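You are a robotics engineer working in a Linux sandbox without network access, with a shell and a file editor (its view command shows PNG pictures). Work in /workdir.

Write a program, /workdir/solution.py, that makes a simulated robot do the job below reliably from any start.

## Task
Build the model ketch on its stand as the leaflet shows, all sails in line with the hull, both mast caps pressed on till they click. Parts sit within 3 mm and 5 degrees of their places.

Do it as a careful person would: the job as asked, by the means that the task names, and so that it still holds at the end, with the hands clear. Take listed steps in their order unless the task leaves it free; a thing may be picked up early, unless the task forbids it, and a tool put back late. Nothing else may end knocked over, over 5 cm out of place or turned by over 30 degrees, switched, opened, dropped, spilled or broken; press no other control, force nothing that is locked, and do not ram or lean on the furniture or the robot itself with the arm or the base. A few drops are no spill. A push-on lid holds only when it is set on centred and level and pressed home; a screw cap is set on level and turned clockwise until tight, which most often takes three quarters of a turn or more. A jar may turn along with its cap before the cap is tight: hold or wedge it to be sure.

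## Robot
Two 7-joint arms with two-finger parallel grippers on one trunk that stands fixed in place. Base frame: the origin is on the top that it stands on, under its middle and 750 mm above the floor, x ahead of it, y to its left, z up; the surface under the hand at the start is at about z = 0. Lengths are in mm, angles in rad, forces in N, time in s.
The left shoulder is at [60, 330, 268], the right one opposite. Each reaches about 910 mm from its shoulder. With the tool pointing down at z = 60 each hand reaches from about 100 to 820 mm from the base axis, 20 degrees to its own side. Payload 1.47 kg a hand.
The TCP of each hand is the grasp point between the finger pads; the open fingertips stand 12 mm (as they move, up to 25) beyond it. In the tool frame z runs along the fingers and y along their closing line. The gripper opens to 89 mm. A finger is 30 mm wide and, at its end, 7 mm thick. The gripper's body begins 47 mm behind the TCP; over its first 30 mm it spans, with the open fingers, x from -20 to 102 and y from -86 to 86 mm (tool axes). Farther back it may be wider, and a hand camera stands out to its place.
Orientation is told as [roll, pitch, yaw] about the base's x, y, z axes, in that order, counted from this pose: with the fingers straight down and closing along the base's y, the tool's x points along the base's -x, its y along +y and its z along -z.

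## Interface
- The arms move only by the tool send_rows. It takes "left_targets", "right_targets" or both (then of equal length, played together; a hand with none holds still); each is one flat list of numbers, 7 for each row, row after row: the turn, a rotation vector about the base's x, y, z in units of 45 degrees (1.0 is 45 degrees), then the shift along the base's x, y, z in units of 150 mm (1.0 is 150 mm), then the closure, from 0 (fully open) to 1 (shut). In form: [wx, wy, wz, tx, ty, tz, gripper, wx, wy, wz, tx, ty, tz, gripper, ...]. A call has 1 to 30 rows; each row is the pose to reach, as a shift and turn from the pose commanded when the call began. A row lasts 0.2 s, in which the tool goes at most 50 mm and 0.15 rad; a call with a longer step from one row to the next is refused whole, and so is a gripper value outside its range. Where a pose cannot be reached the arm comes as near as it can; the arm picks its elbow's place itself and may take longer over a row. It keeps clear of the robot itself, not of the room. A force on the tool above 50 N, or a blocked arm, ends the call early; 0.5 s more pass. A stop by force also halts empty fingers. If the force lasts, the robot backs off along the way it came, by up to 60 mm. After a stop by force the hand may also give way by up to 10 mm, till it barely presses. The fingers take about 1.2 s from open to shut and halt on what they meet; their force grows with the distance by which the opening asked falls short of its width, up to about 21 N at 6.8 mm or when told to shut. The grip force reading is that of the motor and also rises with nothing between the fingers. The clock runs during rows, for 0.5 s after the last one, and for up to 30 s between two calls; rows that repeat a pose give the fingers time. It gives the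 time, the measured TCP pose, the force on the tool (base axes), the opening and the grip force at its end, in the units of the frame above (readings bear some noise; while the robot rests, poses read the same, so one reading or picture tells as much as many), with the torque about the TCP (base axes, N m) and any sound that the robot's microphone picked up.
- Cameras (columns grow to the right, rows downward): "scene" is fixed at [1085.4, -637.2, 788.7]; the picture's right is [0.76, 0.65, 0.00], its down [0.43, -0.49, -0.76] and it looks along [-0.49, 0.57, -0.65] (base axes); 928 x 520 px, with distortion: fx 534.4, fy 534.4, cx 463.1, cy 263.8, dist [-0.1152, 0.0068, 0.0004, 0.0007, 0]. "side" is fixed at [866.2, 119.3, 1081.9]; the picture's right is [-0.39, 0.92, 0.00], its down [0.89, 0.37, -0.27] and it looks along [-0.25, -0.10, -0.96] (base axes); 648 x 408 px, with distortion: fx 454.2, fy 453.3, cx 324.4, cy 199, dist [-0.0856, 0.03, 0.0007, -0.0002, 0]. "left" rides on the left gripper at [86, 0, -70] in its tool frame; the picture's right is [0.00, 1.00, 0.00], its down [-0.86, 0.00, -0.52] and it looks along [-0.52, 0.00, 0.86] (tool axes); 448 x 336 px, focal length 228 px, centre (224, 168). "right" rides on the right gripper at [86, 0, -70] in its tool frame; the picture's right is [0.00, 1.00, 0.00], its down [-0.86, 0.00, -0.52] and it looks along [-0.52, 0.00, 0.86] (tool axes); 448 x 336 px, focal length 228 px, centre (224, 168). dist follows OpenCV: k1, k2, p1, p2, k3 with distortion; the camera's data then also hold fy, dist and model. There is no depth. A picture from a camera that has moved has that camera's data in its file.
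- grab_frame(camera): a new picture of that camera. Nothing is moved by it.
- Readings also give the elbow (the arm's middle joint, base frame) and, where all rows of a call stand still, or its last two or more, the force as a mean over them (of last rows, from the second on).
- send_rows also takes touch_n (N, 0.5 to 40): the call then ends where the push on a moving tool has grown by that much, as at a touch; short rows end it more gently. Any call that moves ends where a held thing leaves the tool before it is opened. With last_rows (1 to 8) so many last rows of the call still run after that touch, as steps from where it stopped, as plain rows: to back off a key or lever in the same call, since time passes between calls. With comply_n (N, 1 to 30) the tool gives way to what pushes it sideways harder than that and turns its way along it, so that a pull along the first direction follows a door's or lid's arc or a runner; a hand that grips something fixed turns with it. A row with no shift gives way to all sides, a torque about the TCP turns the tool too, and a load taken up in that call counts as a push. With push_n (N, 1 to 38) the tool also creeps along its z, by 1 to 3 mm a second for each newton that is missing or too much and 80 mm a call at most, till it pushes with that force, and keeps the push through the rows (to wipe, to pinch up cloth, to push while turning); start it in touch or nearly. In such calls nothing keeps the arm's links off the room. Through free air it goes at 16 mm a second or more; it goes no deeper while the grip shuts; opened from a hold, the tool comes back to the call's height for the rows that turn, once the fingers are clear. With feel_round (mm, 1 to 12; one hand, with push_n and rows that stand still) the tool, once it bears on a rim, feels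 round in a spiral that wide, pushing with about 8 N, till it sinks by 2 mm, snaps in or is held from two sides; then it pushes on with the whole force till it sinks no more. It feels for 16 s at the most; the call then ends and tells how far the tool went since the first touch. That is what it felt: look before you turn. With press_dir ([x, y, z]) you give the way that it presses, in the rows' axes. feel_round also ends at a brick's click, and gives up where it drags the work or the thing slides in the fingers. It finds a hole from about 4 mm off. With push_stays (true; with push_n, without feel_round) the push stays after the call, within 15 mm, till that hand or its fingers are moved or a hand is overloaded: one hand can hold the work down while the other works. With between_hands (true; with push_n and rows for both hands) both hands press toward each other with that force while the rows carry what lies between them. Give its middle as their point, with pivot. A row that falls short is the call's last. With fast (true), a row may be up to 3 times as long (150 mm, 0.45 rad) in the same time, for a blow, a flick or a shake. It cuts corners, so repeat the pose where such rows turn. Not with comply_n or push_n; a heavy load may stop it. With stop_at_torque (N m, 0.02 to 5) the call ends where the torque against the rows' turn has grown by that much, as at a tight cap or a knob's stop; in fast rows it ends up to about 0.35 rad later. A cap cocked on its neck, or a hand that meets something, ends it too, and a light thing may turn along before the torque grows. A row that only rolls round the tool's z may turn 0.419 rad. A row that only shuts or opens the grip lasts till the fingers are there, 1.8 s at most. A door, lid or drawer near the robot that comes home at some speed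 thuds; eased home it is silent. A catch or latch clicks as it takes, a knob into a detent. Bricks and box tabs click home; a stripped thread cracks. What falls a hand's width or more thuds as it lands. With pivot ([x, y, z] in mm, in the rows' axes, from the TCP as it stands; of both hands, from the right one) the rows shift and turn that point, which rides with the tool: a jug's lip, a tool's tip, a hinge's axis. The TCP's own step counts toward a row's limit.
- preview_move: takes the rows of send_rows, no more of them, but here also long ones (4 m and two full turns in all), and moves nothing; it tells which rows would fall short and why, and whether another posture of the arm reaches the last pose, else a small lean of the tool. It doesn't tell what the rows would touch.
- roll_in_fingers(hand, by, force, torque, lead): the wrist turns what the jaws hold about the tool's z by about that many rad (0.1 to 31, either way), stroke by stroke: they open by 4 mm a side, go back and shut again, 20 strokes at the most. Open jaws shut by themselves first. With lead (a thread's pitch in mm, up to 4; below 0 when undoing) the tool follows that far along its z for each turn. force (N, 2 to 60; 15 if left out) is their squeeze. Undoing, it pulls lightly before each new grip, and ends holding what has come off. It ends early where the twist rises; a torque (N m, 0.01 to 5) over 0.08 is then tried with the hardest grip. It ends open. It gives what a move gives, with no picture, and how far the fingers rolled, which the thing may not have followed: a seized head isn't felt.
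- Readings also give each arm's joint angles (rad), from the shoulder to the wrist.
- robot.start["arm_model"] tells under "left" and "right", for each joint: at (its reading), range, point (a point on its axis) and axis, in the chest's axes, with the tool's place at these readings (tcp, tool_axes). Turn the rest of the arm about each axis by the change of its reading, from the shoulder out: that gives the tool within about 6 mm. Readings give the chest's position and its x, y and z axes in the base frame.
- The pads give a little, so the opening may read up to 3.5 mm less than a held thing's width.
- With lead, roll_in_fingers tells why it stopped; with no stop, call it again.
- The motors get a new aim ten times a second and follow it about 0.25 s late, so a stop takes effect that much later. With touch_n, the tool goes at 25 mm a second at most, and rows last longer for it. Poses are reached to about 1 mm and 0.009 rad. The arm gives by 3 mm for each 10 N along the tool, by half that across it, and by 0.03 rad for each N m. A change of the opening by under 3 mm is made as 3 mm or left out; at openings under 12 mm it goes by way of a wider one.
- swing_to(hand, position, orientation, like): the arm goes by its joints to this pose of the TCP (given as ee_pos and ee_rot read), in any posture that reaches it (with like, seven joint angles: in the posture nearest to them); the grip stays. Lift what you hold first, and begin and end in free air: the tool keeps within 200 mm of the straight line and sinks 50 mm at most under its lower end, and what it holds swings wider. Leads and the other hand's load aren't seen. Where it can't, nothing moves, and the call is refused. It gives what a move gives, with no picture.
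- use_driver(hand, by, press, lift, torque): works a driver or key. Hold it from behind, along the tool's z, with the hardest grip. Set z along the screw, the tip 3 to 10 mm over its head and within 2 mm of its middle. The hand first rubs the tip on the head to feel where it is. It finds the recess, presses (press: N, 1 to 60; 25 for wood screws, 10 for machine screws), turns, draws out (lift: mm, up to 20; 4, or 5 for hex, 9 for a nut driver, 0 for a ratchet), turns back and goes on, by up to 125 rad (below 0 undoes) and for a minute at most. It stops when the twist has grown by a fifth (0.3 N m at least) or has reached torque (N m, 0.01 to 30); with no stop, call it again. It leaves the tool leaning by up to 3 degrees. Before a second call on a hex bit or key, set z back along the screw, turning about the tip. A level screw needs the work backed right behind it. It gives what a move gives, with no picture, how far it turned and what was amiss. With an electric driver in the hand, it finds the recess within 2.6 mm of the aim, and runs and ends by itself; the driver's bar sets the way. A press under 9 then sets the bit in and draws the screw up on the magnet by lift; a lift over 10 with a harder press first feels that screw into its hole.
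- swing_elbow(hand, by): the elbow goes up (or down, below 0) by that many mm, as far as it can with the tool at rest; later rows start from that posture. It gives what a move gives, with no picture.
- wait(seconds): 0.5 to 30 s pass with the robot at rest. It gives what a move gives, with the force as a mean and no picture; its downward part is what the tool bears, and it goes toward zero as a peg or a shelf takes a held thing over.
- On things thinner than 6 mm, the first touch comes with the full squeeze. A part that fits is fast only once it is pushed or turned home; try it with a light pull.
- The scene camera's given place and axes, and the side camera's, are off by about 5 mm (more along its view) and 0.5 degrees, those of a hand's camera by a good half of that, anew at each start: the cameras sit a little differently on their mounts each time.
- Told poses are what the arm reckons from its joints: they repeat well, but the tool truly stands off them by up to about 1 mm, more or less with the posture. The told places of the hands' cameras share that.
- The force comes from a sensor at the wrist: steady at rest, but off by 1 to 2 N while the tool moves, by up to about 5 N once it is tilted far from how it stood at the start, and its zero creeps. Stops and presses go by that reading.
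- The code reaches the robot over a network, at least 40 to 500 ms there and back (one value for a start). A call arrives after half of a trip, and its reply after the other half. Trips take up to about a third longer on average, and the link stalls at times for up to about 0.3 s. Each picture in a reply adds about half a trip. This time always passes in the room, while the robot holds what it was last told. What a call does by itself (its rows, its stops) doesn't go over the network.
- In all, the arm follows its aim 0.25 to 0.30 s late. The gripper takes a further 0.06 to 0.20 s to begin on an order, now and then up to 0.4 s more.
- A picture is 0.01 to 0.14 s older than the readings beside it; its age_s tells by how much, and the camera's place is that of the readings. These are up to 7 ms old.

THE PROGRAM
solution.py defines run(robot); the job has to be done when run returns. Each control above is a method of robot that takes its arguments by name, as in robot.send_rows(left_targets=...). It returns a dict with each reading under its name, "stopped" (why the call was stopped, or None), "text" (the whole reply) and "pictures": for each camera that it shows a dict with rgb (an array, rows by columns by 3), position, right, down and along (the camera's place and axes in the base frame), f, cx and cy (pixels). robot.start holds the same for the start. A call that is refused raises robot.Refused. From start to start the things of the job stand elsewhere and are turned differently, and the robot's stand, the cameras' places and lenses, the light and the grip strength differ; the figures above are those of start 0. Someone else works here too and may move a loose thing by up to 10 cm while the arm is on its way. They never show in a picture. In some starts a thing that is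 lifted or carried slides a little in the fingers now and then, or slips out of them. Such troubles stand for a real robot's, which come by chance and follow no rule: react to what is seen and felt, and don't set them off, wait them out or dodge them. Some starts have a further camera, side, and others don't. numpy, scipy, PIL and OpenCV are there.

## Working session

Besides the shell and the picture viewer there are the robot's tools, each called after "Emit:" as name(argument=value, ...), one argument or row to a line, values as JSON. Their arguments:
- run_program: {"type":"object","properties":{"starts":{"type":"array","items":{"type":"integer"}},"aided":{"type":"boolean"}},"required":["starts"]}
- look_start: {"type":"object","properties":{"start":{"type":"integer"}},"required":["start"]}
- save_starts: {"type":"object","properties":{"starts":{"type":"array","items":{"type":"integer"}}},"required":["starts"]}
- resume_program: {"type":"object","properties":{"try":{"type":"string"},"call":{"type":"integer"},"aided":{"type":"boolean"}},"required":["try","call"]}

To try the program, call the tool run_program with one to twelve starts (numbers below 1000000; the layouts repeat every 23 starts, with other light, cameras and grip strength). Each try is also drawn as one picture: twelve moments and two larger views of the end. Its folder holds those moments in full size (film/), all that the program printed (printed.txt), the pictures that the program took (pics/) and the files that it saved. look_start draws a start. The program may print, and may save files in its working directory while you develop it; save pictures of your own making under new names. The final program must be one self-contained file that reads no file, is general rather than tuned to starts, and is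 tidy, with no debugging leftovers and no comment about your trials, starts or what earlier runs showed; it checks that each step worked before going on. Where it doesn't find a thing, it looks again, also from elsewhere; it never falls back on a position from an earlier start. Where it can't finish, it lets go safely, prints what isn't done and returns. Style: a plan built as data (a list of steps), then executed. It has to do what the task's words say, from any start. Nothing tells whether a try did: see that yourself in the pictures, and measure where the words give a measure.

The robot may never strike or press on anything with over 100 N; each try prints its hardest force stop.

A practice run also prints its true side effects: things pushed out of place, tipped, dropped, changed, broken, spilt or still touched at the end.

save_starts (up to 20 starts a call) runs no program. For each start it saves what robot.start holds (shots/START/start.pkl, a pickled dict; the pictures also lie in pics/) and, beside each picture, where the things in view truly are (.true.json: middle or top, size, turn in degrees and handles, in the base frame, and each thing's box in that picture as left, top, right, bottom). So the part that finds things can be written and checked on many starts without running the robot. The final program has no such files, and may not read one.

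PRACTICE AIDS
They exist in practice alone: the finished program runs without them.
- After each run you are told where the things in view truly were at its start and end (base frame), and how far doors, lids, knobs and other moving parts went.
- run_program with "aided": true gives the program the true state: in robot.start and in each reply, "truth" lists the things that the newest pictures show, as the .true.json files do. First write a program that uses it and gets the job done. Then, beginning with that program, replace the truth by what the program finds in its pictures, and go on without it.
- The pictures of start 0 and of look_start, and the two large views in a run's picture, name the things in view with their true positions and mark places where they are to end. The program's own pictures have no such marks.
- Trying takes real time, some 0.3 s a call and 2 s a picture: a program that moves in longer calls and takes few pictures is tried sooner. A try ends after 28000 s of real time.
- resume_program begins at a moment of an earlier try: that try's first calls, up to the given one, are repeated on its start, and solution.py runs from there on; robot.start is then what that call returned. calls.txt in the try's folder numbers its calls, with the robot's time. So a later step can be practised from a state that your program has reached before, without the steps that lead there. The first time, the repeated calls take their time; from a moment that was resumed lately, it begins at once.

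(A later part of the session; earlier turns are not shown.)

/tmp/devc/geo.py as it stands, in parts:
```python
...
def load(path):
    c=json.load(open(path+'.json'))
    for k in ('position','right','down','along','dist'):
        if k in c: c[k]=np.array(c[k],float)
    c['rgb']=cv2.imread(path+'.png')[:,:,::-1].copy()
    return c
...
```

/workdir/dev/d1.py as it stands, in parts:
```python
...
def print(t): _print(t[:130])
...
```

```bash
cd /workdir; cat dev/p8_job.py
```

```text
# ---------------------------------------------------------------- the plan

@dataclass
class Step:
    """What is to be done with a part; for a fit, also what it goes onto and where on that."""
    action: str
    part: str
    parent: str = None
    seat: tuple = None


PLAN = [
    Step("fit", "red hull", "stand", (0, 0, 29.5)),
    Step("fit", "blue hull", "red hull", (0, 0, 46.8)),
    Step("fit", "rudder", "blue hull", (-143, 0, -2)),
    Step("fit", "bowsprit", "blue hull", (120, 0, 4.2)),
    Step("fit", "cask", "blue hull", (-29, 0, 0)),
    Step("fit", "hatch", "blue hull", (76, 0, 0)),
    Step("fit", "dinghy", "blue hull", (13, 0, 0)),
    Step("fit", "cabin", "blue hull", (-62, 0, 0)),
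    Step("fit", "lifebuoy", "cabin", (0, 0, 19.4)),
    Step("fit", "short mast", "blue hull", (-95, 0, 0)),
    Step("fit", "long mast", "blue hull", (50, 0, 0)),
    Step("fit", "small sail", "short mast", (0, 0, 24)),
    Step("fit", "large sail", "long mast", (0, 0, 24)),
    Step("fit", "topsail", "long mast", (0, 0, 118)),
    Step("fit", "foresail", "blue hull", (103, 0, 0)),
    Step("fit", "mizzen cap", "short mast", (0, 0, 108)),
    Step("press", "mizzen cap"),
    Step("fit", "main cap", "long mast", (0, 0, 184)),
    Step("press", "main cap"),
    *[Step("check", name) for name in ("rudder", "bowsprit", "cask", "hatch", "dinghy", "cabin", "lifebuoy", "foresail")],
    Step("trim", "small sail"),
    Step("trim", "topsail"),
    Step("trim", "large sail"),
]
TRIES = 7


# ---------------------------------------------------------------- the workplace: what is where, moving and looking

HOME_HEIGHT = 340.0
SURVEY = ((-330, 40), (-350, -150), (-120, -170), (-100, 20), (130, 20), (130, -170), (370, -150), (350, 40))
MAST_PLAY = 2.5  # the degrees by which a mast can lean in its socket
SEEN = 0.25  # the likeness from which a part counts as seen


@dataclass(eq=False)
class Area:
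    """A level rectangle in which a part is looked for."""
    centre: np.ndarray
    reach: tuple
    distance: float  # from how far it is looked at
    share: float  # how much of a sure likeness will do there
    under: list = ()  # the bodies on top of which it lies


def swivelled(pose, degrees):
    return [pose @ turn(EZ, a) for a in degrees]


class Workplace:
    def __init__(self, robot):
        self.robot = robot
        self.arms = [Arm(robot, side) for side in ("left", "right")]
        self.greys = {arm.side: np.array([4.8, 0.05, 0.12]) for arm in self.arms}
        self.stand, self.board, self.holders, self.leaflet = (
            Body(None, shape, name) for shape, name in
            ((STAND, "stand"), (BOARD, "board"), (HOLDERS, "holders"), (LEAFLET, "leaflet")))
        self.pedestals = [Body(shift(*arm.shoulder[:2]), PEDESTAL) for arm in self.arms]
        self.parts = {}
        for step in PLAN:
            if step.action == "fit":
                kind = KINDS[step.part]
                self.parts[step.part] = Part(None, kind.shape, step.part, kind=kind, seat=shift(*step.seat),
                                             parent=self.parts.get(step.parent, self.stand))

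    def other(self, arm):
        return self.arms[arm is self.arms[0]]

    def clicks(self):
        return sum(arm.clicks for arm in self.arms)

    def bodies(self, *but):
        """All that stands in a known place."""
        known = [self.stand, self.holders, self.leaflet, *self.pedestals, *[part for part in self.parts.values() if part.support]]
        return [body for body in known if body.pose is not None and body not in but]

    def screens(self, part, *but):
        """What may hide a part. For a broad one that has fallen, also the long straight rims that could pass for its edges."""
        rims = [Body(self.board.pose, BOARD_RIM), Body(self.leaflet.pose, LEAFLET_RIM)]
        return self.bodies(part, *but) + rims * (part.tumbled and part.kind.broad)

    def room(self, arm, bodies=None):
        """What an arm has to keep clear of, once the other one is at home."""
        return Room(self.board.pose, [*(self.bodies() if bodies is None else bodies), Body(self.home(self.other(arm)), PALM)])

    def goal(self, part):
        """Where a part belongs. On a mast it follows the mast's lean, but stays in line with the hull."""
        parent = part.parent
        if parent is not self.stand and not parent.built:
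            return self.goal(parent) @ part.seat
        pose = parent.pose
        if parent is not self.stand and parent.kind.symmetry == ROUND:
            keel = parent.parent.pose
            pose = shift(*pose[:3, 3] - keel[:3, 3]) @ about(keel[:3, 3], align(keel[:3, 2], pose[:3, 2])) @ keel
        return pose @ part.seat

    def level(self, body):
        """The height at which the stand, or a part on it, belongs."""
        return BOARD_HEIGHT if body is self.stand else self.level(body.parent) + body.seat[2, 3]

    def riders(self, body):
        built = [part for part in self.parts.values() if part.built and part.parent is body]
        return built + [rider for part in built for rider in self.riders(part)]

    def hulls(self, *but):
        """The hulls that are on the stand, the lower one first."""
        return [part for part in self.parts.values() if part.shape in (RED_HULL, BLUE_HULL) and part.support == "seat" and part not in but]

    @staticmethod
    def home(arm):
        side = np.sign(arm.shoulder[1])
        return shift(390, (340 if arm.held else 420) * side, HOME_HEIGHT) @ turn(EZ, 90 * side) @ TOOL_DOWN

    def away(self, arm):
        return gap(arm.pose, self.home(arm))[0] > 20

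    def move(self, arm, goal, opening=None):
        """Brings a hand to a pose, once the other one is at home."""
        other = self.other(arm)
        if self.away(other):
            self.travel(other, self.home(other))
        self.travel(arm, goal, opening)

    def travel(self, arm, goal, opening=None):
        """Brings a hand to a pose by a free way. The fingers take their new opening where nothing is between or beside them."""
        other = self.other(arm)
        load = [Body(other.pose @ other.held.pose, other.held.shape)] if other.held else []
        room = Room(self.board.pose, self.bodies() + hand_bodies(other.pose, other.opening) + load)
        if opening is not None and abs(opening - arm.opening) > 2:
            widths = np.linspace(arm.opening, opening, 8)
            roomy = (pose for pose in (arm.pose, goal) if min(room.hand_clearance(pose, width) for width in widths) > 3)
            self.travel(arm, next(roomy, self.home(arm)))
            arm.grip(opening)
        if max(gap(arm.pose, goal)) < 0.5:
            return
        for poses in route(arm, goal, room):
            stopped = arm.travel(poses[1:-1:2] + poses[-1:])
            if stopped:
                raise Setback(f"stopped on the way: {stopped}")
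        if gap(arm.pose, goal)[0] > 3 and (arm.follow([goal]) or gap(arm.pose, goal)[0] > 3):
            raise NoWay("the arm falls short")

    def look(self, arm):
        view = arm.look()
        view.balance(self.board.pose, self.bodies(), self.greys[arm.side])
        self.greys[arm.side] = view.grey
        return view

    def look_at(self, body, distance, earlier=(), arms=None, opening=80):
        """Takes a picture of a body from a free place with a clear view, away from the earlier views."""
        target, blockers, found = middle_of(body), self.bodies(body), []
        sample = apply(body.pose, body.shape.skin[0][::max(1, len(body.shape.skin[0]) // 40)])
        for arm in arms or self.arms:
            poses, costs = viewpoints(arm, target, distance, [view.pose[:3, 3] for view in earlier])
            costs += self.away(self.other(arm)) + np.linalg.norm(target - arm.shoulder) / 100
            room, best = self.room(arm), np.inf
            for k in np.argsort(costs):
                if costs[k] >= best:
                    break
                if (all(room.hand_clearance(poses[k], width) >= 12 for width in (FULL_OPENING, 20))
                        and room.arm_clearance(arm.shoulder, poses[k:k + 1]) > 10):
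                    cost = costs[k] + 8 * obscured((poses[k] @ arm.mount.pose)[:3, 3], sample, blockers).mean()
                    found.append((cost, arm, poses[k]))
                    best = min(best, cost + 1)
        for _, arm, pose in sorted(found, key=first)[:6]:
            with suppress(NoWay):
                self.move(arm, pose, opening)
                return self.look(arm)
        raise NoWay(f"no view of the {body.name}")

    def inspect(self, body, count=2, views=(), arms=None):
        """Close views of a body: the given ones and new ones, up to a count."""
        views = list(views)
        while len(views) < count:
            views.append(self.look_at(body, 135 + 0.8 * body.shape.radius, views, arms))
        return views

    def survey(self, centre, reach, distance, views=()):
        """Views that together show the table round a centre: the given ones, and new ones for what they lack."""
        views, spots = list(views), apply(centre, grid((*reach, 0), 30))
        spots = spots[~obscured(centre[:3, 3] + 5000 * EZ, spots, self.bodies())]
        for view in views:
            spots = spots[~view.shows(spots, 1.6 * distance, self.bodies())]
        while len(spots):
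            crowd = (np.linalg.norm(spots[:, None] - spots, axis=2) < 0.45 * distance).sum(1)
            spot = spots[crowd.argmax()]
            spots = spots[np.linalg.norm(spots - spot, axis=1) > 50]
            with suppress(NoWay):
                views.append(self.look_at(Body(shift(*spot), CAP, "table"), distance))
                spots = spots[~views[-1].shows(spots, 1.6 * distance, self.bodies())]
        return views

    # ---- getting ready

    def get_ready(self):
        """Finds the tray and the leaflet, calibrates the hands' cameras and finds the loose parts."""
        for arm in self.arms:
            arm.follow([shift(z=max(0, HOME_HEIGHT - arm.pose[2, 3])) @ arm.pose])
            arm.travel(leg(arm.shoulder, arm.pose, self.home(arm), arm.wind)[0][::-2][::-1])
        picture = self.robot.grab_frame(camera="scene")["pictures"]["scene"]
        overview = View(picture, Body(camera_pose(picture)))
        self.set_board(find_tray(overview))
        self.stand.pose = self.board.pose
        self.leaflet.pose = find_leaflet([overview], self.board.pose)
        views = [self.look_at(Body(self.board.pose @ shift(*spot), CAP, "tray"), 330, opening=opening)
                 for spot, opening in zip(SURVEY, itertools.cycle((30, 55, FULL_OPENING, 70)))]
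        for arm in self.arms:
            self.fit_fingers(arm, [arm.first_view, *views])
        tray = Body(self.board.pose, TRAY)
        track(tray, views, (), (5, 5, 1, 0.1, 0.1, 1), (25, 25, 0), [(0, 0, a) for a in (-1, 0, 1)])
        self.set_board(tray.pose)
        self.stand.pose = self.board.pose
        if not self.find_stand(views):
            self.stand.pose = None
            raise Setback("the stand is covered or missing")
        views += self.calibrate(views)
        fit([(view, self.board) for view in views], {self.board: (2, 2, 0.3, 0, 0, 0.3)}, self.bodies(), (3, 2, 2))
        self.set_board(self.board.pose)
        note(f"board from stand {(inv(self.stand.pose) @ self.board.pose)[:2, 3].round(1)} {heading(inv(self.stand.pose) @ self.board.pose):.2f}")
        fit([(overview, self.board), (overview, self.stand)], {overview.mount: (8, 8, 8, 0.7, 0.7, 0.7)}, (), (10, 8, 6, 4, 3, 2))
        self.leaflet.pose = find_leaflet([overview], self.board.pose)
        track(self.leaflet, views, self.bodies(self.leaflet), (4, 4, 0.5, 0.2, 1, 1), (14, 14, 0), [(0, 0, a) for a in range(-2, 3)])
        self.find_parts(views)

    def set_board(self, pose):
        """Takes the board to lie flat on the table at a pose, with the parts that come in holders in them."""
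        self.board.pose = self.holders.pose = flat(pose, BOARD_HEIGHT)
        for part in self.parts.values():
            if part.kind.holder is not None:
                part.pose, part.support = self.board.pose @ part.kind.holder, "holder"

    @staticmethod
    def fit_fingers(arm, views):
        """Corrects the camera's place on the hand by where it sees the fingers."""
        terms = [(view, finger) for view in views if view.side == arm.side for finger in fingers_of(view)]
        for reach, step, blur in ((8, 1.0, 1.5), (1.6, 0.4, 0)):
            shifts = grid([reach] * 3, step)
            arm.mount.pose = shift(*-shifts[agreement(terms, (), shifts, blur).argmax()]) @ arm.mount.pose
        fit(terms, {arm.mount: (2, 2, 2, 0.3, 0.3, 0.3)}, reaches=(3, 2, 2))

    def calibrate(self, earlier):
        """Fits each camera's mount from views all round the stand, and brings both arms to agree on where that is."""
        stands, taken = [], []
        for arm in self.arms:
            taken += self.inspect(self.stand, 4, arms=[arm])
            views = [view for view in [arm.first_view, *earlier, *taken] if view.side == arm.side]
            stand = Body(self.stand.pose, STAND)
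            terms = [(view, body) for view in views for body in [stand, *fingers_of(view)]]
            fit(terms, {stand: (2, 2, 1, 0.1, 0.1, 0.5), arm.mount: (1, 1, 1, 0.35, 0.35, 0.35)}, self.bodies(self.stand), (5, 4, 3, 2, 2))
            stands.append(stand.pose)
        self.stand.pose = flat(between(*stands, 0.5), BOARD_HEIGHT)
        for arm, stand in zip(self.arms, stands):
            arm.offset = (self.stand.pose - stand)[:3, 3]
            arm.pose = arm.aim = shift(*arm.offset) @ arm.pose
            note(f"offset {arm.offset.round(1)}")
        return taken

    # ---- finding parts

    def find_parts(self, views):
        """Finds the loose parts: the hulls first, then the small ones, each where it is likeliest."""
        centre, reach = self.board.pose @ shift(0, -80), (480, 170)
        views = self.survey(centre, reach, 330, views)
        for large in (True, False):
            missing = [part for part in self.parts.values() if part.pose is None and part.kind.large == large]
            offers = [(score, kind, pose) for kind in dict.fromkeys(part.kind for part in missing)
                      for score, pose in candidates(kind, False, views, self.bodies(), self.board.pose, centre, np.add(reach, 50))]
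            for score, kind, pose in sorted(offers, key=first, reverse=True):
                part = next((part for part in missing if part.kind is kind and part.pose is None), None)
                points = apply(pose, np.r_[kind.shape.skin[0], [kind.shape.centroid]])
                clear = all(other.shape.distance(apply(inv(other.pose), points)) > -3 for other in self.bodies())
                if part and clear and score > SEEN:
                    part.pose = pose
                    note(f"found {part.name} {score:.2f}", part)
        for part in self.parts.values():
            if part.pose is None:
                self.search(part)

    def locate(self, part):
        """Looks closely at a part and fits it; searches for it if it is not plainly where it was."""
        score = -np.inf if part.pose is None or part.support is None else self.examine(part)
        if score < (part.kind.sure if part.support == "ground" else max(SEEN, part.kind.least)):
            self.search(part, score)

    def areas(self, part):
        """Where to look for a part, in turn: round its last place, on the stand, all over the board and then the table."""
        tray = self.board.pose
        board = Area(tray @ shift(0, -40), (540, 210), 330, 0.7)
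        table = Area(shift(460, tray[1, 3], BOARD_HEIGHT), (330, 700), 330, 0.7)
        last = replace(board, distance=220, share=0.6)
        if part.pose is None:
            return [board, table, last]
        spot, pile = middle_of(part), [self.stand, *self.hulls()]
        tops = [Area(under[-1].pose @ shift(z=under[-1].shape.solids[0].corners[:, 2].max() + 1), (140, 30), 200, 0.6, under)
                for under in (pile, pile[:1])[:len(pile)]]
        by_stand = np.abs(apply(inv(self.stand.pose), spot)[:2] / (220, 100)).max() < 1
        return [Area(shift(*spot[:2], BOARD_HEIGHT), (150, 150), 300, 0.8), *([*tops, board] if by_stand else [board, *tops]), table, last]

    def search(self, part, score=-np.inf):
        """Looks for a part: in its holder or its seat if it was last near these, and then farther and farther afield.

        score: its likeness where it is believed to be. The longer the search, the less of a likeness will do,
        but a part that the fingers have missed twice is looked for everywhere unless it is plainly seen.
        """
        tray, kind, areas = self.board.pose, part.kind, self.areas(part)
        found = [(score if part.support == "ground" else -np.inf, replace(part))]
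        part.tumbled, part.support, part.handy = part.tumbled or part.support != "ground", None, False
        for support, pose in (("seat", self.goal(part)), ("holder", None if kind.holder is None else tray @ kind.holder)):
            guess = replace(part, pose=pose, support=support)
            near = part.pose is not None and pose is not None and np.linalg.norm((middle_of(guess) - middle_of(part))[:2]) < 40
            if near and self.examine(guess) > 0.83 * kind.sure:
                part.pose, part.support = guess.pose, support
                return
        for area in areas:
            views = self.survey(area.centre, area.reach, area.distance)
            if not views:
                continue
            perch = area.centre[2, 3] - 1 - BOARD_HEIGHT if area.under else 0.0
            screens = self.screens(part, *area.under)
            offers = candidates(kind, part.tumbled, views, screens, shift(z=perch) @ tray, area.centre, np.add(area.reach, 30))
            note(f"  search {part.name} {len(views)} views perch {perch:.0f} {[round(float(score), 2) for score, _ in offers]}")
            doubt = 0.3 * kind.sure * bool(area.under)  # the fittings up there easily pass for a part
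            for score, pose in offers[:3]:
                if score > 0.1 + doubt and max(found, key=first)[0] < kind.sure - doubt:
                    guess = replace(part, pose=pose, support="ground", perch=perch)
                    found.append((self.examine(guess) - doubt, guess))
            score, guess = max(found, key=first)
            if score > kind.sure * (area.share if len(part.misses) < 2 or area is areas[-1] else 1):
                part.pose, part.support, part.perch = guess.pose, "ground", guess.perch
                return
            part.tumbled = True
        raise Setback(f"the {part.name} is nowhere to be seen")

    def examine(self, part, views=()):
        """Fits a part in close views, near where it is believed to be. Gives its likeness."""
        views = self.inspect(part, 2, views)
        if part.support == "holder" and part.kind.swivels:
            seek(part, views, self.bodies(part), swivelled(part.pose, range(0, 360, 3)), (5, 5, 0), RESTING)
        elif part.support == "holder":
            track(part, views, self.bodies(part), RESTING, (6, 6, 0), [(0, 0, a) for a in range(-32, 33, 4)])
        elif part.support == "seat":
            self.fit_seat(part, views)
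            self.fit_seated(part, views)
        else:
            believed, floor = part.pose, shift(z=part.perch) @ self.board.pose
            while lead_of_best(part, believed, views, self.screens(part), floor) < 0.05 and len(views) < 5:
                views = self.inspect(part, len(views) + 1, views)
        score = likeness(part, views, self.screens(part))
        note(f"  examined {part.name} {part.support} {len(views)} views {score:.2f} ({agreement([(v, part) for v in views], self.bodies(part))[0]:.2f})", part)
        return score

    def displace(self, body, pose):
        """Gives a body a new pose; all that is built on it goes along."""
        for rider in self.riders(body):
            rider.pose = pose @ inv(body.pose) @ rider.pose
        body.pose = pose

    def fit_seat(self, part, views):
        """Fits what a part goes onto, a mast with the sleeves on it. Tells whether the newest view shows that it has moved."""
        parent, before = part.parent, part.parent.pose
        sails = [sail for sail in {*self.parts.values(), part} if sail.parent is parent and sail.support == "seat" and sail.kind.swivels]
        sleeves = [Solid((sail.shape.solids[0].corners + sail.seat[:3, 3]).reshape(2, -1, 3)) for sail in sails]
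        sheets = [Body(sail.pose, Shape(*sail.shape.solids[1:])) for sail in sails]
        twin = Body(before, Shape(*parent.shape.solids, *sleeves) if sails else parent.shape, pivot=parent.pivot)
        blockers = self.bodies(parent, *sails) + sheets + [arm.held for arm in self.arms if arm.held]
        if sum(view.support(twin, STILL, blockers, 0)[1] for view in views) < 60:
            return False
        if parent.pivot:
            spread, reach = (0.7, 0.7, 0.7, 1, 1, 0), (0, 0, 0)
            turns = [(a, b, 0) for a in range(-2, 3) for b in range(-2, 3)]
            if mismatch(parent.kind, before, self.goal(parent)) > MAST_PLAY:
                twin.pose = self.goal(parent)
        else:
            spread, reach, turns = (1, 1, 0.3, 0.4, 0.1, 0.3), (8, 8, 0), [(0, 0, a) for a in range(-3, 4)]
            twin.pose = flat(before, self.level(parent))
        score, pose = track(twin, views, blockers, spread, reach, turns), twin.pose
        newest = agreement([(views[-1], twin)], blockers)[0]
        alone = track(twin, views[-1:], blockers, spread, reach, turns) if len(views) > 1 else 0
        moved = alone > max(0.35, newest + 0.15) and np.linalg.norm(apply(twin.pose, part.seat[:3, 3]) - apply(pose, part.seat[:3, 3])) > 2
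        if moved or score > (0.2 if parent.pivot else 0.3):
            self.displace(parent, twin.pose if moved else pose)
        elif not parent.pivot:
            raise Setback(f"the {parent.name} is not where it was")
        note(f"    seat {score:.2f} {newest:.2f} {alone:.2f} {'MOVED' * int(moved)} moved {(apply(parent.pose, part.seat[:3, 3]) - apply(before, part.seat[:3, 3])).round(1)} {np.degrees(rotvec(parent.pose @ inv(before))).round(1)}")
        return moved

    def find_stand(self, views=()):
        """Finds the stand by the uppermost hull on it, and tells whether it could. If it was pushed, all that is built has gone along."""
        top = [self.stand, *self.hulls()][-1]
        views = self.inspect(top, 2, views, [arm for arm in self.arms if not arm.held])
        twin = Body(flat(top.pose, self.level(top)), top.shape)
        turns = [(0, 0, a) for a in np.arange(-30, 31, 1.5)]
        score = track(twin, views, self.bodies(top), (2, 2, 0.3, 0, 0, 0.5), (110, 110, 0), turns)
        note(f"  review {top.name} {score:.2f} {np.round(gap(twin.pose, top.pose), 1)}")
        if score > 0.3:
            self.displace(self.stand, flat(twin.pose, BOARD_HEIGHT))
            self.displace(top, twin.pose)
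        elif top is not self.stand and not top.built:
            top.support = None
            return self.find_stand()
        return score > 0.3

    def fit_seated(self, part, views):
        """Fits a part that was let go in its seat, from where it belongs and from where it was let go."""
        goal = self.goal(part)
        like = min(goal @ likes_of(part.kind), key=lambda pose: gap(pose, part.pose)[1])
        turns = [(0, 0, a) for a in range(-30, 31, 2)] if part.kind.swivels else [(0, 0, 0), *np.r_[np.eye(3), -np.eye(3)] * 3]
        found = []
        for part.pose, doubt in ((like, 0), (part.pose, 0.02)):
            found.append((track(part, views, self.bodies(part), (1, 1, 1, 1.5, 1.5, 2), (4, 4, 4), turns) - doubt, part.pose))
        if part.kind.swivels and max(found, key=first)[0] < part.kind.sure:  # it may have swung far, or hang high on its mast
            half = part.kind.entry / 2
            poses = swivelled(goal @ shift(z=half), range(-90, 91, 3))
            found.append((seek(part, views, self.bodies(part), poses, (4, 4, half), (1, 1, 2, 1.5, 1.5, 2)) - 0.05, part.pose))
        part.pose = max(found, key=first)[1]
```

```bash
cd /workdir; cat dev/p5_arm.py; grep -n "class Posture" -A60 dev/p*.py | head -90
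```

```text
# ---------------------------------------------------------------- the arms

UPPER_ARM, FOREARM, FOREARM_KINK, WRIST_OFFSET, HAND_LENGTH = 297.7, 351.3, np.radians(12.75), 76.0, 246.8
FULL_OPENING = 88.8
BACK_OFF = 60.0


class Setback(Exception):
    """Something did not go as planned; it may be worth another try."""


def dot(u, v):
    return (u * v).sum(-1, keepdims=True)


class Posture:
    """How an arm with its elbow up stands at tool poses (one, or an array of them)."""

    def __init__(self, shoulder, poses):
        axis = poses[..., :3, 2]
        self.shoulder = shoulder
        self.hub = poses[..., :3, 3] - HAND_LENGTH * axis
        forearm = unit(self.hub - shoulder) * (1, 1, 0)
        for _ in range(6):
            out = unit(forearm - axis * dot(forearm, axis))
            self.wrist = self.hub - WRIST_OFFSET * out
            ahead = unit(self.wrist - shoulder)
            span = dot(self.wrist - shoulder, ahead)
            up = unit(EZ - ahead * ahead[..., 2:])
            along = (UPPER_ARM ** 2 - FOREARM ** 2 + span ** 2) / (2 * span)
            self.elbow = shoulder + ahead * along + up * np.sqrt((UPPER_ARM ** 2 - along ** 2).clip(0))
            chord = unit(self.wrist - self.elbow)
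            forearm = chord * np.cos(FOREARM_KINK) + unit(chord * dot(up, chord) - up) * np.sin(FOREARM_KINK)
        self.span = span[..., 0]
        self.bend = np.degrees(np.arccos(dot(forearm, axis).clip(-1, 1)))[..., 0]
        x = poses[..., :3, 0]
        self.wind = np.degrees(np.arctan2(dot(np.cross(out, x), axis), dot(out, x)))[..., 0]
        self.axle = unit(np.cross(forearm, axis))
        self.roll = np.degrees(np.arccos(dot(self.axle, np.cross(up, ahead)).clip(-1, 1)))[..., 0]

    def possible(self, slack=0):
        return ((self.span < 640 + slack) & (self.span > 230 - slack) & (self.bend > 17 - slack) & (self.bend < 160 + slack)
                & (self.roll < 95 + slack))

    @property
    def strain(self):
        """A cost that grows toward the arm's limits, and is infinite beyond them."""
        cost = ((self.span - 590).clip(0) / 25) ** 2 + ((np.abs(self.wind) - 125).clip(0) / 20) ** 2
        cost += ((40 - self.bend).clip(0) / 15) ** 2 + (self.roll / 60) ** 2
        return np.where(self.possible() & (np.abs(self.wind) < 162), cost, np.inf)


def closure_for(opening):
    return float(np.clip(1 - opening / FULL_OPENING, 0, 1))


class Arm:
    """One arm with its gripper and its camera."""

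    def __init__(self, robot, side):
        self.robot, self.side = robot, side
        joint = robot.start["arm_model"][side]["point"][0]
        self.shoulder = np.asarray(robot.start["chest position"]) + joint
        self.offset = np.zeros(3)  # what its told places lack
        self.clicks = 0  # how many were heard while it moved
        self.read(robot.start)
        self.aim = self.pose  # the pose last commanded, from which rows count
        self.closure = closure_for(self.opening)
        self.mount = Body(inv(self.pose) @ camera_pose(robot.start["pictures"][side]))
        self.first_view = self.view(robot.start["pictures"][side])
        self.held = None
        self.source = None  # where the held part can go back to: a pose, the shift that takes it out, and its support there
        self.hold = None  # the held part's pose and a view of it, as last made sure of

    def read(self, reply):
        def reading(name):
            return np.asarray(reply[f"{self.side}_{name}"], float)

        self.pose = shift(*reading("ee_pos") + self.offset)
        self.pose[:3, :3] = Rotation.from_euler("xyz", reading("ee_rot")).as_matrix()
        self.pose = self.pose @ TOOL_DOWN
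        self.opening, self.force = float(reading("opening")), reading("ft_force")
        self.joints = reading("joint angles")
        self.wind = np.degrees(self.joints[6]) * (1 if self.side == "right" else -1)
        self.elbow, self.reply = reading("elbow"), reply
        self.clicks += any(sound in str(reply.get("heard")) for sound in ("click", "snap"))

    def send(self, poses, **options):
        """Plays up to 30 poses as rows. Tells why they were stopped, if they were."""
        rows = [[*rotvec(pose @ inv(self.aim)) * 4 / np.pi, *(pose - self.aim)[:3, 3] / 150, self.closure] for pose in poses]
        try:
            self.read(self.robot.send_rows(**{f"{self.side}_targets": np.ravel(rows).tolist()}, **options))
        except self.robot.Refused as refusal:
            raise Setback(f"a move was refused: {refusal}") from refusal
        astray = self.reply["stopped"] or max(gap(poses[-1], self.pose)) > 2.5
        self.aim = self.pose if astray else between(poses[-1], self.pose, 0.2)
        if self.held and ("left the tool" in (self.reply["stopped"] or "") or self.opening < 1):
            raise Setback(f"the {self.let_loose().name} slipped out")
        return self.reply["stopped"]

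    def let_loose(self):
        """Notes that the held part is on its own again, and gives it."""
        part, self.held = self.held, None
        part.pose, part.carrier = self.pose @ part.pose, None
        return part

    def play(self, poses, **options):
        for start in range(0, len(poses), 30):
            stopped = self.send(poses[start:start + 30], **options)
            if stopped:
                return stopped
        return None

    def follow(self, waypoints, step=40.0, **options):
        """Goes through poses on straight lines."""
        poses, last = [], self.aim
        for pose in waypoints:
            distance, degrees = gap(last, pose)
            count = int(max(distance / step, degrees / 7.5)) + 1
            poses += [between(last, pose, (k + 1) / count) for k in range(count)]
            last = pose
        return self.play(poses, **options)

    def travel(self, poses):
        """Plays a long way in pieces, and keeps the elbow up between them, since it tends to drift."""
        for start in range(0, len(poses), 8):
            sag = Posture(self.shoulder, self.pose).elbow[2] - self.elbow[2]
            if sag > 6:
                with suppress(self.robot.Refused):
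                    self.read(self.robot.swing_elbow(hand=self.side, by=sag + 20))
            stopped = self.follow(poses[start:start + 8])
            if stopped:
                return stopped
        return None

    def grip(self, opening):
        self.closure = closure_for(opening)
        self.send([self.aim])

    def back_off(self):
        """Draws the hand back along its fingers, as far as the arm can."""
        poses = stack(lambda back: self.aim @ shift(z=-back), np.linspace(15, BACK_OFF, 4))
        self.follow(list(itertools.takewhile(lambda pose: Posture(self.shoulder, pose).possible(8), poses)))

    def settle(self):
        self.send([self.aim] * 2)

    def view(self, picture):
        return View(picture, self.mount, self.pose, self.side, self.opening)

    def look(self):
        self.settle()
        return self.view(self.robot.grab_frame(camera=self.side)["pictures"][self.side])
dev/p5_arm.py:18:class Posture:
dev/p5_arm.py-19-    """How an arm with its elbow up stands at tool poses (one, or an array of them)."""
dev/p5_arm.py-20-
dev/p5_arm.py-21-    def __init__(self, shoulder, poses):
dev/p5_arm.py-22-        axis = poses[..., :3, 2]
dev/p5_arm.py-23-        self.shoulder = shoulder
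dev/p5_arm.py-24-        self.hub = poses[..., :3, 3] - HAND_LENGTH * axis
dev/p5_arm.py-25-        forearm = unit(self.hub - shoulder) * (1, 1, 0)
dev/p5_arm.py-26-        for _ in range(6):
dev/p5_arm.py-27-            out = unit(forearm - axis * dot(forearm, axis))
dev/p5_arm.py-28-            self.wrist = self.hub - WRIST_OFFSET * out
dev/p5_arm.py-29-            ahead = unit(self.wrist - shoulder)
dev/p5_arm.py-30-            span = dot(self.wrist - shoulder, ahead)
dev/p5_arm.py-31-            up = unit(EZ - ahead * ahead[..., 2:])
dev/p5_arm.py-32-            along = (UPPER_ARM ** 2 - FOREARM ** 2 + span ** 2) / (2 * span)
dev/p5_arm.py-33-            self.elbow = shoulder + ahead * along + up * np.sqrt((UPPER_ARM ** 2 - along ** 2).clip(0))
dev/p5_arm.py-34-            chord = unit(self.wrist - self.elbow)
dev/p5_arm.py-35-            forearm = chord * np.cos(FOREARM_KINK) + unit(chord * dot(up, chord) - up) * np.sin(FOREARM_KINK)
dev/p5_arm.py-36-        self.span = span[..., 0]
dev/p5_arm.py-37-        self.bend = np.degrees(np.arccos(dot(forearm, axis).clip(-1, 1)))[..., 0]
dev/p5_arm.py-38-        x = poses[..., :3, 0]
dev/p5_arm.py-39-        self.wind = np.degrees(np.arctan2(dot(np.cross(out, x), axis), dot(out, x)))[..., 0]
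dev/p5_arm.py-40-        self.axle = unit(np.cross(forearm, axis))
dev/p5_arm.py-41-        self.roll = np.degrees(np.arccos(dot(self.axle, np.cross(up, ahead)).clip(-1, 1)))[..., 0]
dev/p5_arm.py-42-
dev/p5_arm.py-43-    def possible(self, slack=0):
dev/p5_arm.py-44-        return ((self.span < 640 + slack) & (self.span > 230 - slack) & (self.bend > 17 - slack) & (self.bend < 160 + slack)
dev/p5_arm.py-45-                & (self.roll < 95 + slack))
dev/p5_arm.py-46-
dev/p5_arm.py-47-    @property
dev/p5_arm.py-48-    def strain(self):
dev/p5_arm.py-49-        """A cost that grows toward the arm's limits, and is infinite beyond them."""
dev/p5_arm.py-50-        cost = ((self.span - 590).clip(0) / 25) ** 2 + ((np.abs(self.wind) - 125).clip(0) / 20) ** 2
dev/p5_arm.py-51-        cost += ((40 - self.bend).clip(0) / 15) ** 2 + (self.roll / 60) ** 2
dev/p5_arm.py-52-        return np.where(self.possible() & (np.abs(self.wind) < 162), cost, np.inf)
dev/p5_arm.py-53-
dev/p5_arm.py-54-
dev/p5_arm.py-55-def closure_for(opening):
dev/p5_arm.py-56-    return float(np.clip(1 - opening / FULL_OPENING, 0, 1))
dev/p5_arm.py-57-
dev/p5_arm.py-58-
dev/p5_arm.py-59-class Arm:
dev/p5_arm.py-60-    """One arm with its gripper and its camera."""
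dev/p5_arm.py-61-
dev/p5_arm.py-62-    def __init__(self, robot, side):
dev/p5_arm.py-63-        self.robot, self.side = robot, side
dev/p5_arm.py-64-        joint = robot.start["arm_model"][side]["point"][0]
dev/p5_arm.py-65-        self.shoulder = np.asarray(robot.start["chest position"]) + joint
dev/p5_arm.py-66-        self.offset = np.zeros(3)  # what its told places lack
dev/p5_arm.py-67-        self.clicks = 0  # how many were heard while it moved
dev/p5_arm.py-68-        self.read(robot.start)
dev/p5_arm.py-69-        self.aim = self.pose  # the pose last commanded, from which rows count
dev/p5_arm.py-70-        self.closure = closure_for(self.opening)
dev/p5_arm.py-71-        self.mount = Body(inv(self.pose) @ camera_pose(robot.start["pictures"][side]))
dev/p5_arm.py-72-        self.first_view = self.view(robot.start["pictures"][side])
dev/p5_arm.py-73-        self.held = None
dev/p5_arm.py-74-        self.source = None  # where the held part can go back to: a pose, the shift that takes it out, and its support there
dev/p5_arm.py-75-        self.hold = None  # the held part's pose and a view of it, as last made sure of
dev/p5_arm.py-76-
dev/p5_arm.py-77-    def read(self, reply):
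dev/p5_arm.py-78-        def reading(name):
```

```bash
cd /workdir; ls runs/043_start133 | head; wc -l runs/043_start133/calls.txt; tail -60 runs/043_start133/calls.txt | cut -c1-330; cat runs/043_start127/printed.txt
```

```text
calls.txt
film
film.png
pics
printed.txt
solution.py
1635 runs/043_start133/calls.txt
1576 2257.6 s send_rows
1577 2259.5 s send_rows
1578 2260.9 s send_rows
1579 2262.0 s send_rows
1580 2262.1 s grab_frame
1581 2276.5 s send_rows
1582 2278.7 s send_rows
1583 2279.6 s send_rows
1584 2280.7 s send_rows
1585 2280.8 s grab_frame
1586 2283.3 s send_rows
1587 2285.6 s send_rows
1588 2287.8 s send_rows
1589 2288.9 s send_rows
1590 2289.0 s grab_frame
1591 2292.0 s send_rows
1592 2294.2 s send_rows
1593 2296.5 s send_rows
1594 2297.6 s swing_elbow
1595 2300.0 s send_rows
1596 2301.1 s send_rows
1597 2302.2 s send_rows
1598 2302.3 s grab_frame
1599 2304.7 s send_rows
1600 2307.0 s send_rows
1601 2308.7 s send_rows
1602 2309.7 s send_rows
1603 2309.9 s grab_frame
1604 2314.7 s send_rows
1605 2316.9 s send_rows
1606 2318.2 s swing_elbow
1607 2319.2 s send_rows
1608 2320.7 s send_rows
1609 2322.0 s swing_elbow
1610 2324.3 s send_rows
1611 2326.7 s send_rows
1612 2328.0 s swing_elbow
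1613 2330.2 s send_rows
1614 2332.5 s send_rows
1615 2333.8 s swing_elbow
1616 2335.3 s send_rows
1617 2336.1 s send_rows
1618 2337.0 s send_rows
1619 2339.1 s send_rows
1620 2340.9 s send_rows
1621 2343.4 s send_rows
1622 2345.2 s send_rows
1623 2346.5 s send_rows
1624 2347.5 s send_rows
1625 2347.7 s grab_frame
1626 2349.4 s send_rows
1627 2351.7 s send_rows
1628 2354.0 s send_rows
1629 2356.1 s send_rows
1630 2357.5 s send_rows
1631 2358.6 s send_rows
1632 2358.8 s grab_frame
1633 2371.6 s send_rows
1634 2374.1 s send_rows
1635 2375.4 s send_rows
Setback: the rudder slipped out
Setback: no free way
Setback: no free way
Setback: no free way
Setback: no free way
Setback: no free way
The ketch is built.
```

```bash
cd /workdir; ls runs/043_start133/pics | tail -50 | grep json | while read f; do python - "$f" <<'E'
import json,sys
d=json.load(open('runs/043_start133/pics/'+sys.argv[1]))
print(sys.argv[1], [round(x) for x in d['position']], [round(x,2) for x in d['along']])
E
done; cat dev/d1.py | head -80; cat dev/b.sh; cat dev/final.py | head -50
```

```text
850_right.json [619, -268, 328] [-0.47, 0.21, -0.86]
853_right.json [629, -246, 317] [-0.48, 0.21, -0.85]
857_right.json [630, -246, 295] [-0.48, 0.21, -0.85]
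872_right.json [630, -246, 324] [-0.47, 0.22, -0.85]
877_right.json [525, -172, 325] [0.12, -0.21, -0.97]
888_left.json [574, 345, 321] [0.01, -0.24, -0.97]
895_left.json [438, 217, 259] [0.62, 0.36, -0.69]
903_left.json [642, 293, 336] [-0.4, 0.02, -0.92]
907_left.json [649, 292, 277] [-0.4, 0.02, -0.92]
910_left.json [649, 293, 277] [-0.4, 0.01, -0.92]
913_left.json [649, 293, 320] [-0.4, 0.01, -0.92]
919_left.json [591, -130, 414] [-0.31, 0.24, -0.92]
922_left.json [606, -109, 405] [-0.31, 0.24, -0.92]
926_left.json [607, -108, 381] [-0.31, 0.24, -0.92]
943_left.json [601, -105, 409] [-0.32, 0.25, -0.92]
950_left.json [411, -143, 334] [0.62, 0.36, -0.69]
957_right.json [574, -356, 248] [-0.14, -0.25, -0.96]
961_right.json [661, -469, 199] [-0.62, 0.36, -0.69]
969_right.json [544, -451, 218] [0.0, 0.53, -0.85]
973_right.json [546, -449, 158] [-0.0, 0.53, -0.85]
976_right.json [546, -449, 158] [-0.0, 0.53, -0.85]
979_right.json [546, -449, 257] [-0.0, 0.54, -0.84]
983_right.json [518, -295, 392] [0.01, 0.52, -0.85]
986_right.json [547, -300, 380] [0.02, 0.54, -0.84]
990_right.json [548, -299, 358] [0.02, 0.54, -0.84]


# ======== development harness
import pickle, time, os, traceback, resource
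cv2.setNumThreads(1)
DEV=dict(truth={},meta=[],t0=time.time(),job=None,calls=0,log=[],now=0)
TN={"red hull":"red lower hull","blue hull":"blue upper hull","cask":"water cask","hatch":"fore hatch","cabin":"deck cabin","main cap":"mast cap","mizzen cap":"mast cap"}
def note(text,part=None):
    if not text: return
    extra=''
    if part is not None and part.pose is not None and part.carrier is None:
        extra=' at %s hd %.1f tilt %.1f'%(middle_of(part).round(1),heading(part.pose),angle(part.pose[:3,2],EZ))
        t=DEV['truth'].get(TN.get(part.name,part.name))
        if t: extra+=' TRUE %s %s %s'%(t['centre'],t['yaw'],t['tilt'])
    line='[%d/%d t%d c%d v%d] '%(time.time()-DEV['t0'],time.process_time(),DEV['now'],DEV['calls'],len(DEV['meta']))+text+extra
    open('log.txt','a').write(line+'\n')
class Spy:
    def __init__(s,robot): s.r=robot;s.start=robot.start;s.Refused=robot.Refused;s.see(robot.start)
    def see(s,r):
        DEV['now']=r.get('time',DEV['now'])
        for t in r.get('truth',[]) or []:
            if 'centre' in t: DEV['truth'][t['name']]=t
    def __getattr__(s,n):
        f=getattr(s.r,n)
        def call(**k):
            r=f(**k);DEV['calls']+=1;s.see(r)
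            DEV['log'].append((n,{a:b for a,b in k.items() if 'targets' not in a},{a:b for a,b in r.items() if a not in ('pictures','truth','text')}))
            if r.get('heard'): note('   HEARD %s'%r['heard'])
            if r.get('stopped') and 'touch_n' not in k: note('   STOPPED %s'%r['stopped'][:90])
            return r
        return call
def state(job):
    return dict(arms=[(a.mount.pose.copy(),DEV['told'][a.side],a.shoulder,a.closure,a.offset) for a in job.arms],
        bodies={b.name:(None if b.pose is None else b.pose.copy(),b.carrier,getattr(b,'built',False),getattr(b,'support',None),getattr(b,'handy',None),getattr(b,'tumbled',None)) for b in [job.stand,job.board,job.holders,job.leaflet,*job.parts.values()]})
def look(self):
    self.settle()
    picture=self.robot.grab_frame(camera=self.side)["pictures"][self.side]
    DEV['meta'].append(0);pickle.dump(dict(side=self.side,tool=self.pose,open=self.opening,cam={k:(cv2.imencode('.png',v)[1] if k=='rgb' else v) for k,v in picture.items()},state=state(DEV['job']),truth=dict(DEV['truth'])),open('meta.pks','ab'))
    return self.view(picture)
Arm.look=look
_init=Workplace.__init__
def init(self,robot):
    _init(self,robot);DEV['job']=self;DEV['told']={a.side:a.mount.pose.copy() for a in self.arms}
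Workplace.__init__=init
LOUD=True;STOP=None;EXTRA=None
_carry=Job.carry_out
def carry(self,action,*parts):
    if STOP and (action,*[p.name for p in parts])==STOP:
        if EXTRA: EXTRA(self)
        return Setback('dev stop')
    return _carry(self,action,*parts)
_search=Workplace.search
def search(self,part,*a):
    if DEV.get('lost',0)>=LOST: raise Setback('dev: no more searching')
    try: return _search(self,part,*a)
    except Setback as e:
        DEV['lost']=DEV.get('lost',0)+('nowhere' in str(e));raise
Workplace.search=search;LOST=2
_print=print
def print(t): _print(t[:130])
Job.carry_out=carry
_run=run
def run(robot):
    try: _run(Spy(robot))
    except Exception: print(traceback.format_exc()[-500:]);note(traceback.format_exc())
    note('END rss %d MB'%(resource.getrusage(resource.RUSAGE_SELF).ru_maxrss/1024))
    pickle.dump(DEV['log'],open('calls.pkl','wb'))
#!/bin/bash
cd /workdir/dev; ./mk.sh p[1-9]_*.py d1.py x.py
import ast,glob,re,builtins,collections
src=''.join(open(f).read() for f in sorted(glob.glob('p[1-9]_*.py')))
src=''.join(l for l in src.splitlines(True) if not re.match(r'\s*note\(',l))
open('../solution.py','w').write(src)
tree=ast.parse(src)
loads=collections.Counter(n.id for n in ast.walk(tree) if isinstance(n,ast.Name) and isinstance(n.ctx,ast.Load))
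attrs=collections.Counter(n.attr for n in ast.walk(tree) if isinstance(n,ast.Attribute) and isinstance(n.ctx,ast.Load))
top=set()
for n in tree.body:
    if isinstance(n,(ast.FunctionDef,ast.ClassDef)): top.add(n.name)
    elif isinstance(n,(ast.Import,ast.ImportFrom)): top|={a.asname or a.name for a in n.names}
    else: top|={m.id for m in ast.walk(n) if isinstance(m,ast.Name) and isinstance(m.ctx,ast.Store)}
print('unused top',[n for n in top if not loads[n]])
for c in tree.body:
    if isinstance(c,ast.ClassDef):
        for m in c.body:
            name=m.name if isinstance(m,ast.FunctionDef) else m.target.id if isinstance(m,ast.AnnAssign) else None
            if name and not attrs[name] and not name.startswith('__'): print('unused member',c.name,name)
print('stored only',{n.attr for n in ast.walk(tree) if isinstance(n,ast.Attribute) and isinstance(n.ctx,ast.Store) and not attrs[n.attr]})
def funcs(t):
    for n in t.body:
        if isinstance(n,ast.FunctionDef): yield n
        elif isinstance(n,ast.ClassDef): yield from funcs(n)
for f in funcs(tree):
    st={n.id for n in ast.walk(f) if isinstance(n,ast.Name) and isinstance(n.ctx,ast.Store)}|{a.arg for a in ast.walk(f) if isinstance(a,ast.arg)}|{n.name for n in ast.walk(f) if isinstance(n,(ast.FunctionDef,ast.ExceptHandler)) and n is not f}
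    ld={n.id for n in ast.walk(f) if isinstance(n,ast.Name) and isinstance(n.ctx,ast.Load)}
    un=st-ld-{'_','self',None}
    if un: print('unused in',f.name,un)
    ud=ld-st-top-set(dir(builtins))
    if ud: print('UNDEFINED in',f.name,ud)
    sh=st&top
    if sh: print('shadows in',f.name,sh)
print(len(src.splitlines()),'lines; longest',max(map(len,src.splitlines())))
```

```bash
cd /workdir; sed -n 262,296p dev/p9_do.py; cat dev/sub.py
```

```text
    def lay(self, arm, pose, travel, support):
        """Sets the held part down at a pose, from which the given shift would take it out again."""
        way, entry, part = -unit(travel), round(max(0, np.linalg.norm(travel) - 20)), arm.held
        above = shift(*travel + 25 * EZ * (part.kind.large and not entry))
        self.move(arm, above @ pose @ inv(part.pose))
        self.check_hold(arm, insist=False)
        tool = pose @ inv(part.pose)
        arm.follow([above @ tool])
        arm.follow([shift(*-way * (entry + 12)) @ tool], touch_n=3)
        if not self.feed(arm, tool, way, entry):
            arm.follow([above @ tool], step=8)
            raise Setback(f"the {part.name} cannot be put back")
        part.perch = 0.0 if apply(pose, part.shape.corners)[:, 2].min() < BOARD_HEIGHT + 5 else part.perch
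        self.release(arm, way, support)

    def put_back(self, arm):
        """Sets the held part down where it came from or, if that has failed, on a free place just as it hangs."""
        part, room, places = arm.held, self.room(arm), [arm.source] if arm.source else []
        arm.source, downward = None, part.pose[2, :3]
        free = free_places(part, downward, self.board.pose, self.bodies(), [arm.shoulder])
        for pose, travel, support in itertools.chain(places, ((pose, 20 * EZ, None) for pose in free)):
            tools = stack(lambda s: shift(*travel * s) @ pose @ inv(part.pose), (0, 0.5, 1))
            if np.isfinite(Posture(arm.shoulder, tools).strain).all() and min(room.hand_clearance(tool, arm.opening) for tool in tools) > -5:
                return self.lay(arm, pose, travel, support)
        raise Setback(f"there is no place for the {part.name}")

    def put(self, arm, like, views):
        """Brings the held part to its seat, lines it up by eye and feeds it in. views: earlier ones of the seat."""
        part, kind = arm.held, arm.held.kind
        caught = max(2.5, kind.entry - kind.snap - (16 if kind.large else 5))  # from so far short of its seat, it slides home by itself

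        def tool(back, berth=(0, 0, 0)):
            return self.goal(part) @ shift(*np.subtract(berth, np.multiply(kind.way, back))) @ like @ inv(part.pose)

        def hover(rise):
def sub(f,a,b,n=1):
    s=open(f).read();assert s.count(a)>=1,(f,a);open(f,'w').write(s.replace(a,b) if n==0 else s.replace(a,b,n))
def cut(f,a,b,new):
    s=open(f).read();i=s.index(a);j=s.index(b,i) if b else len(s);open(f,'w').write(s[:i]+new+s[j:])
```

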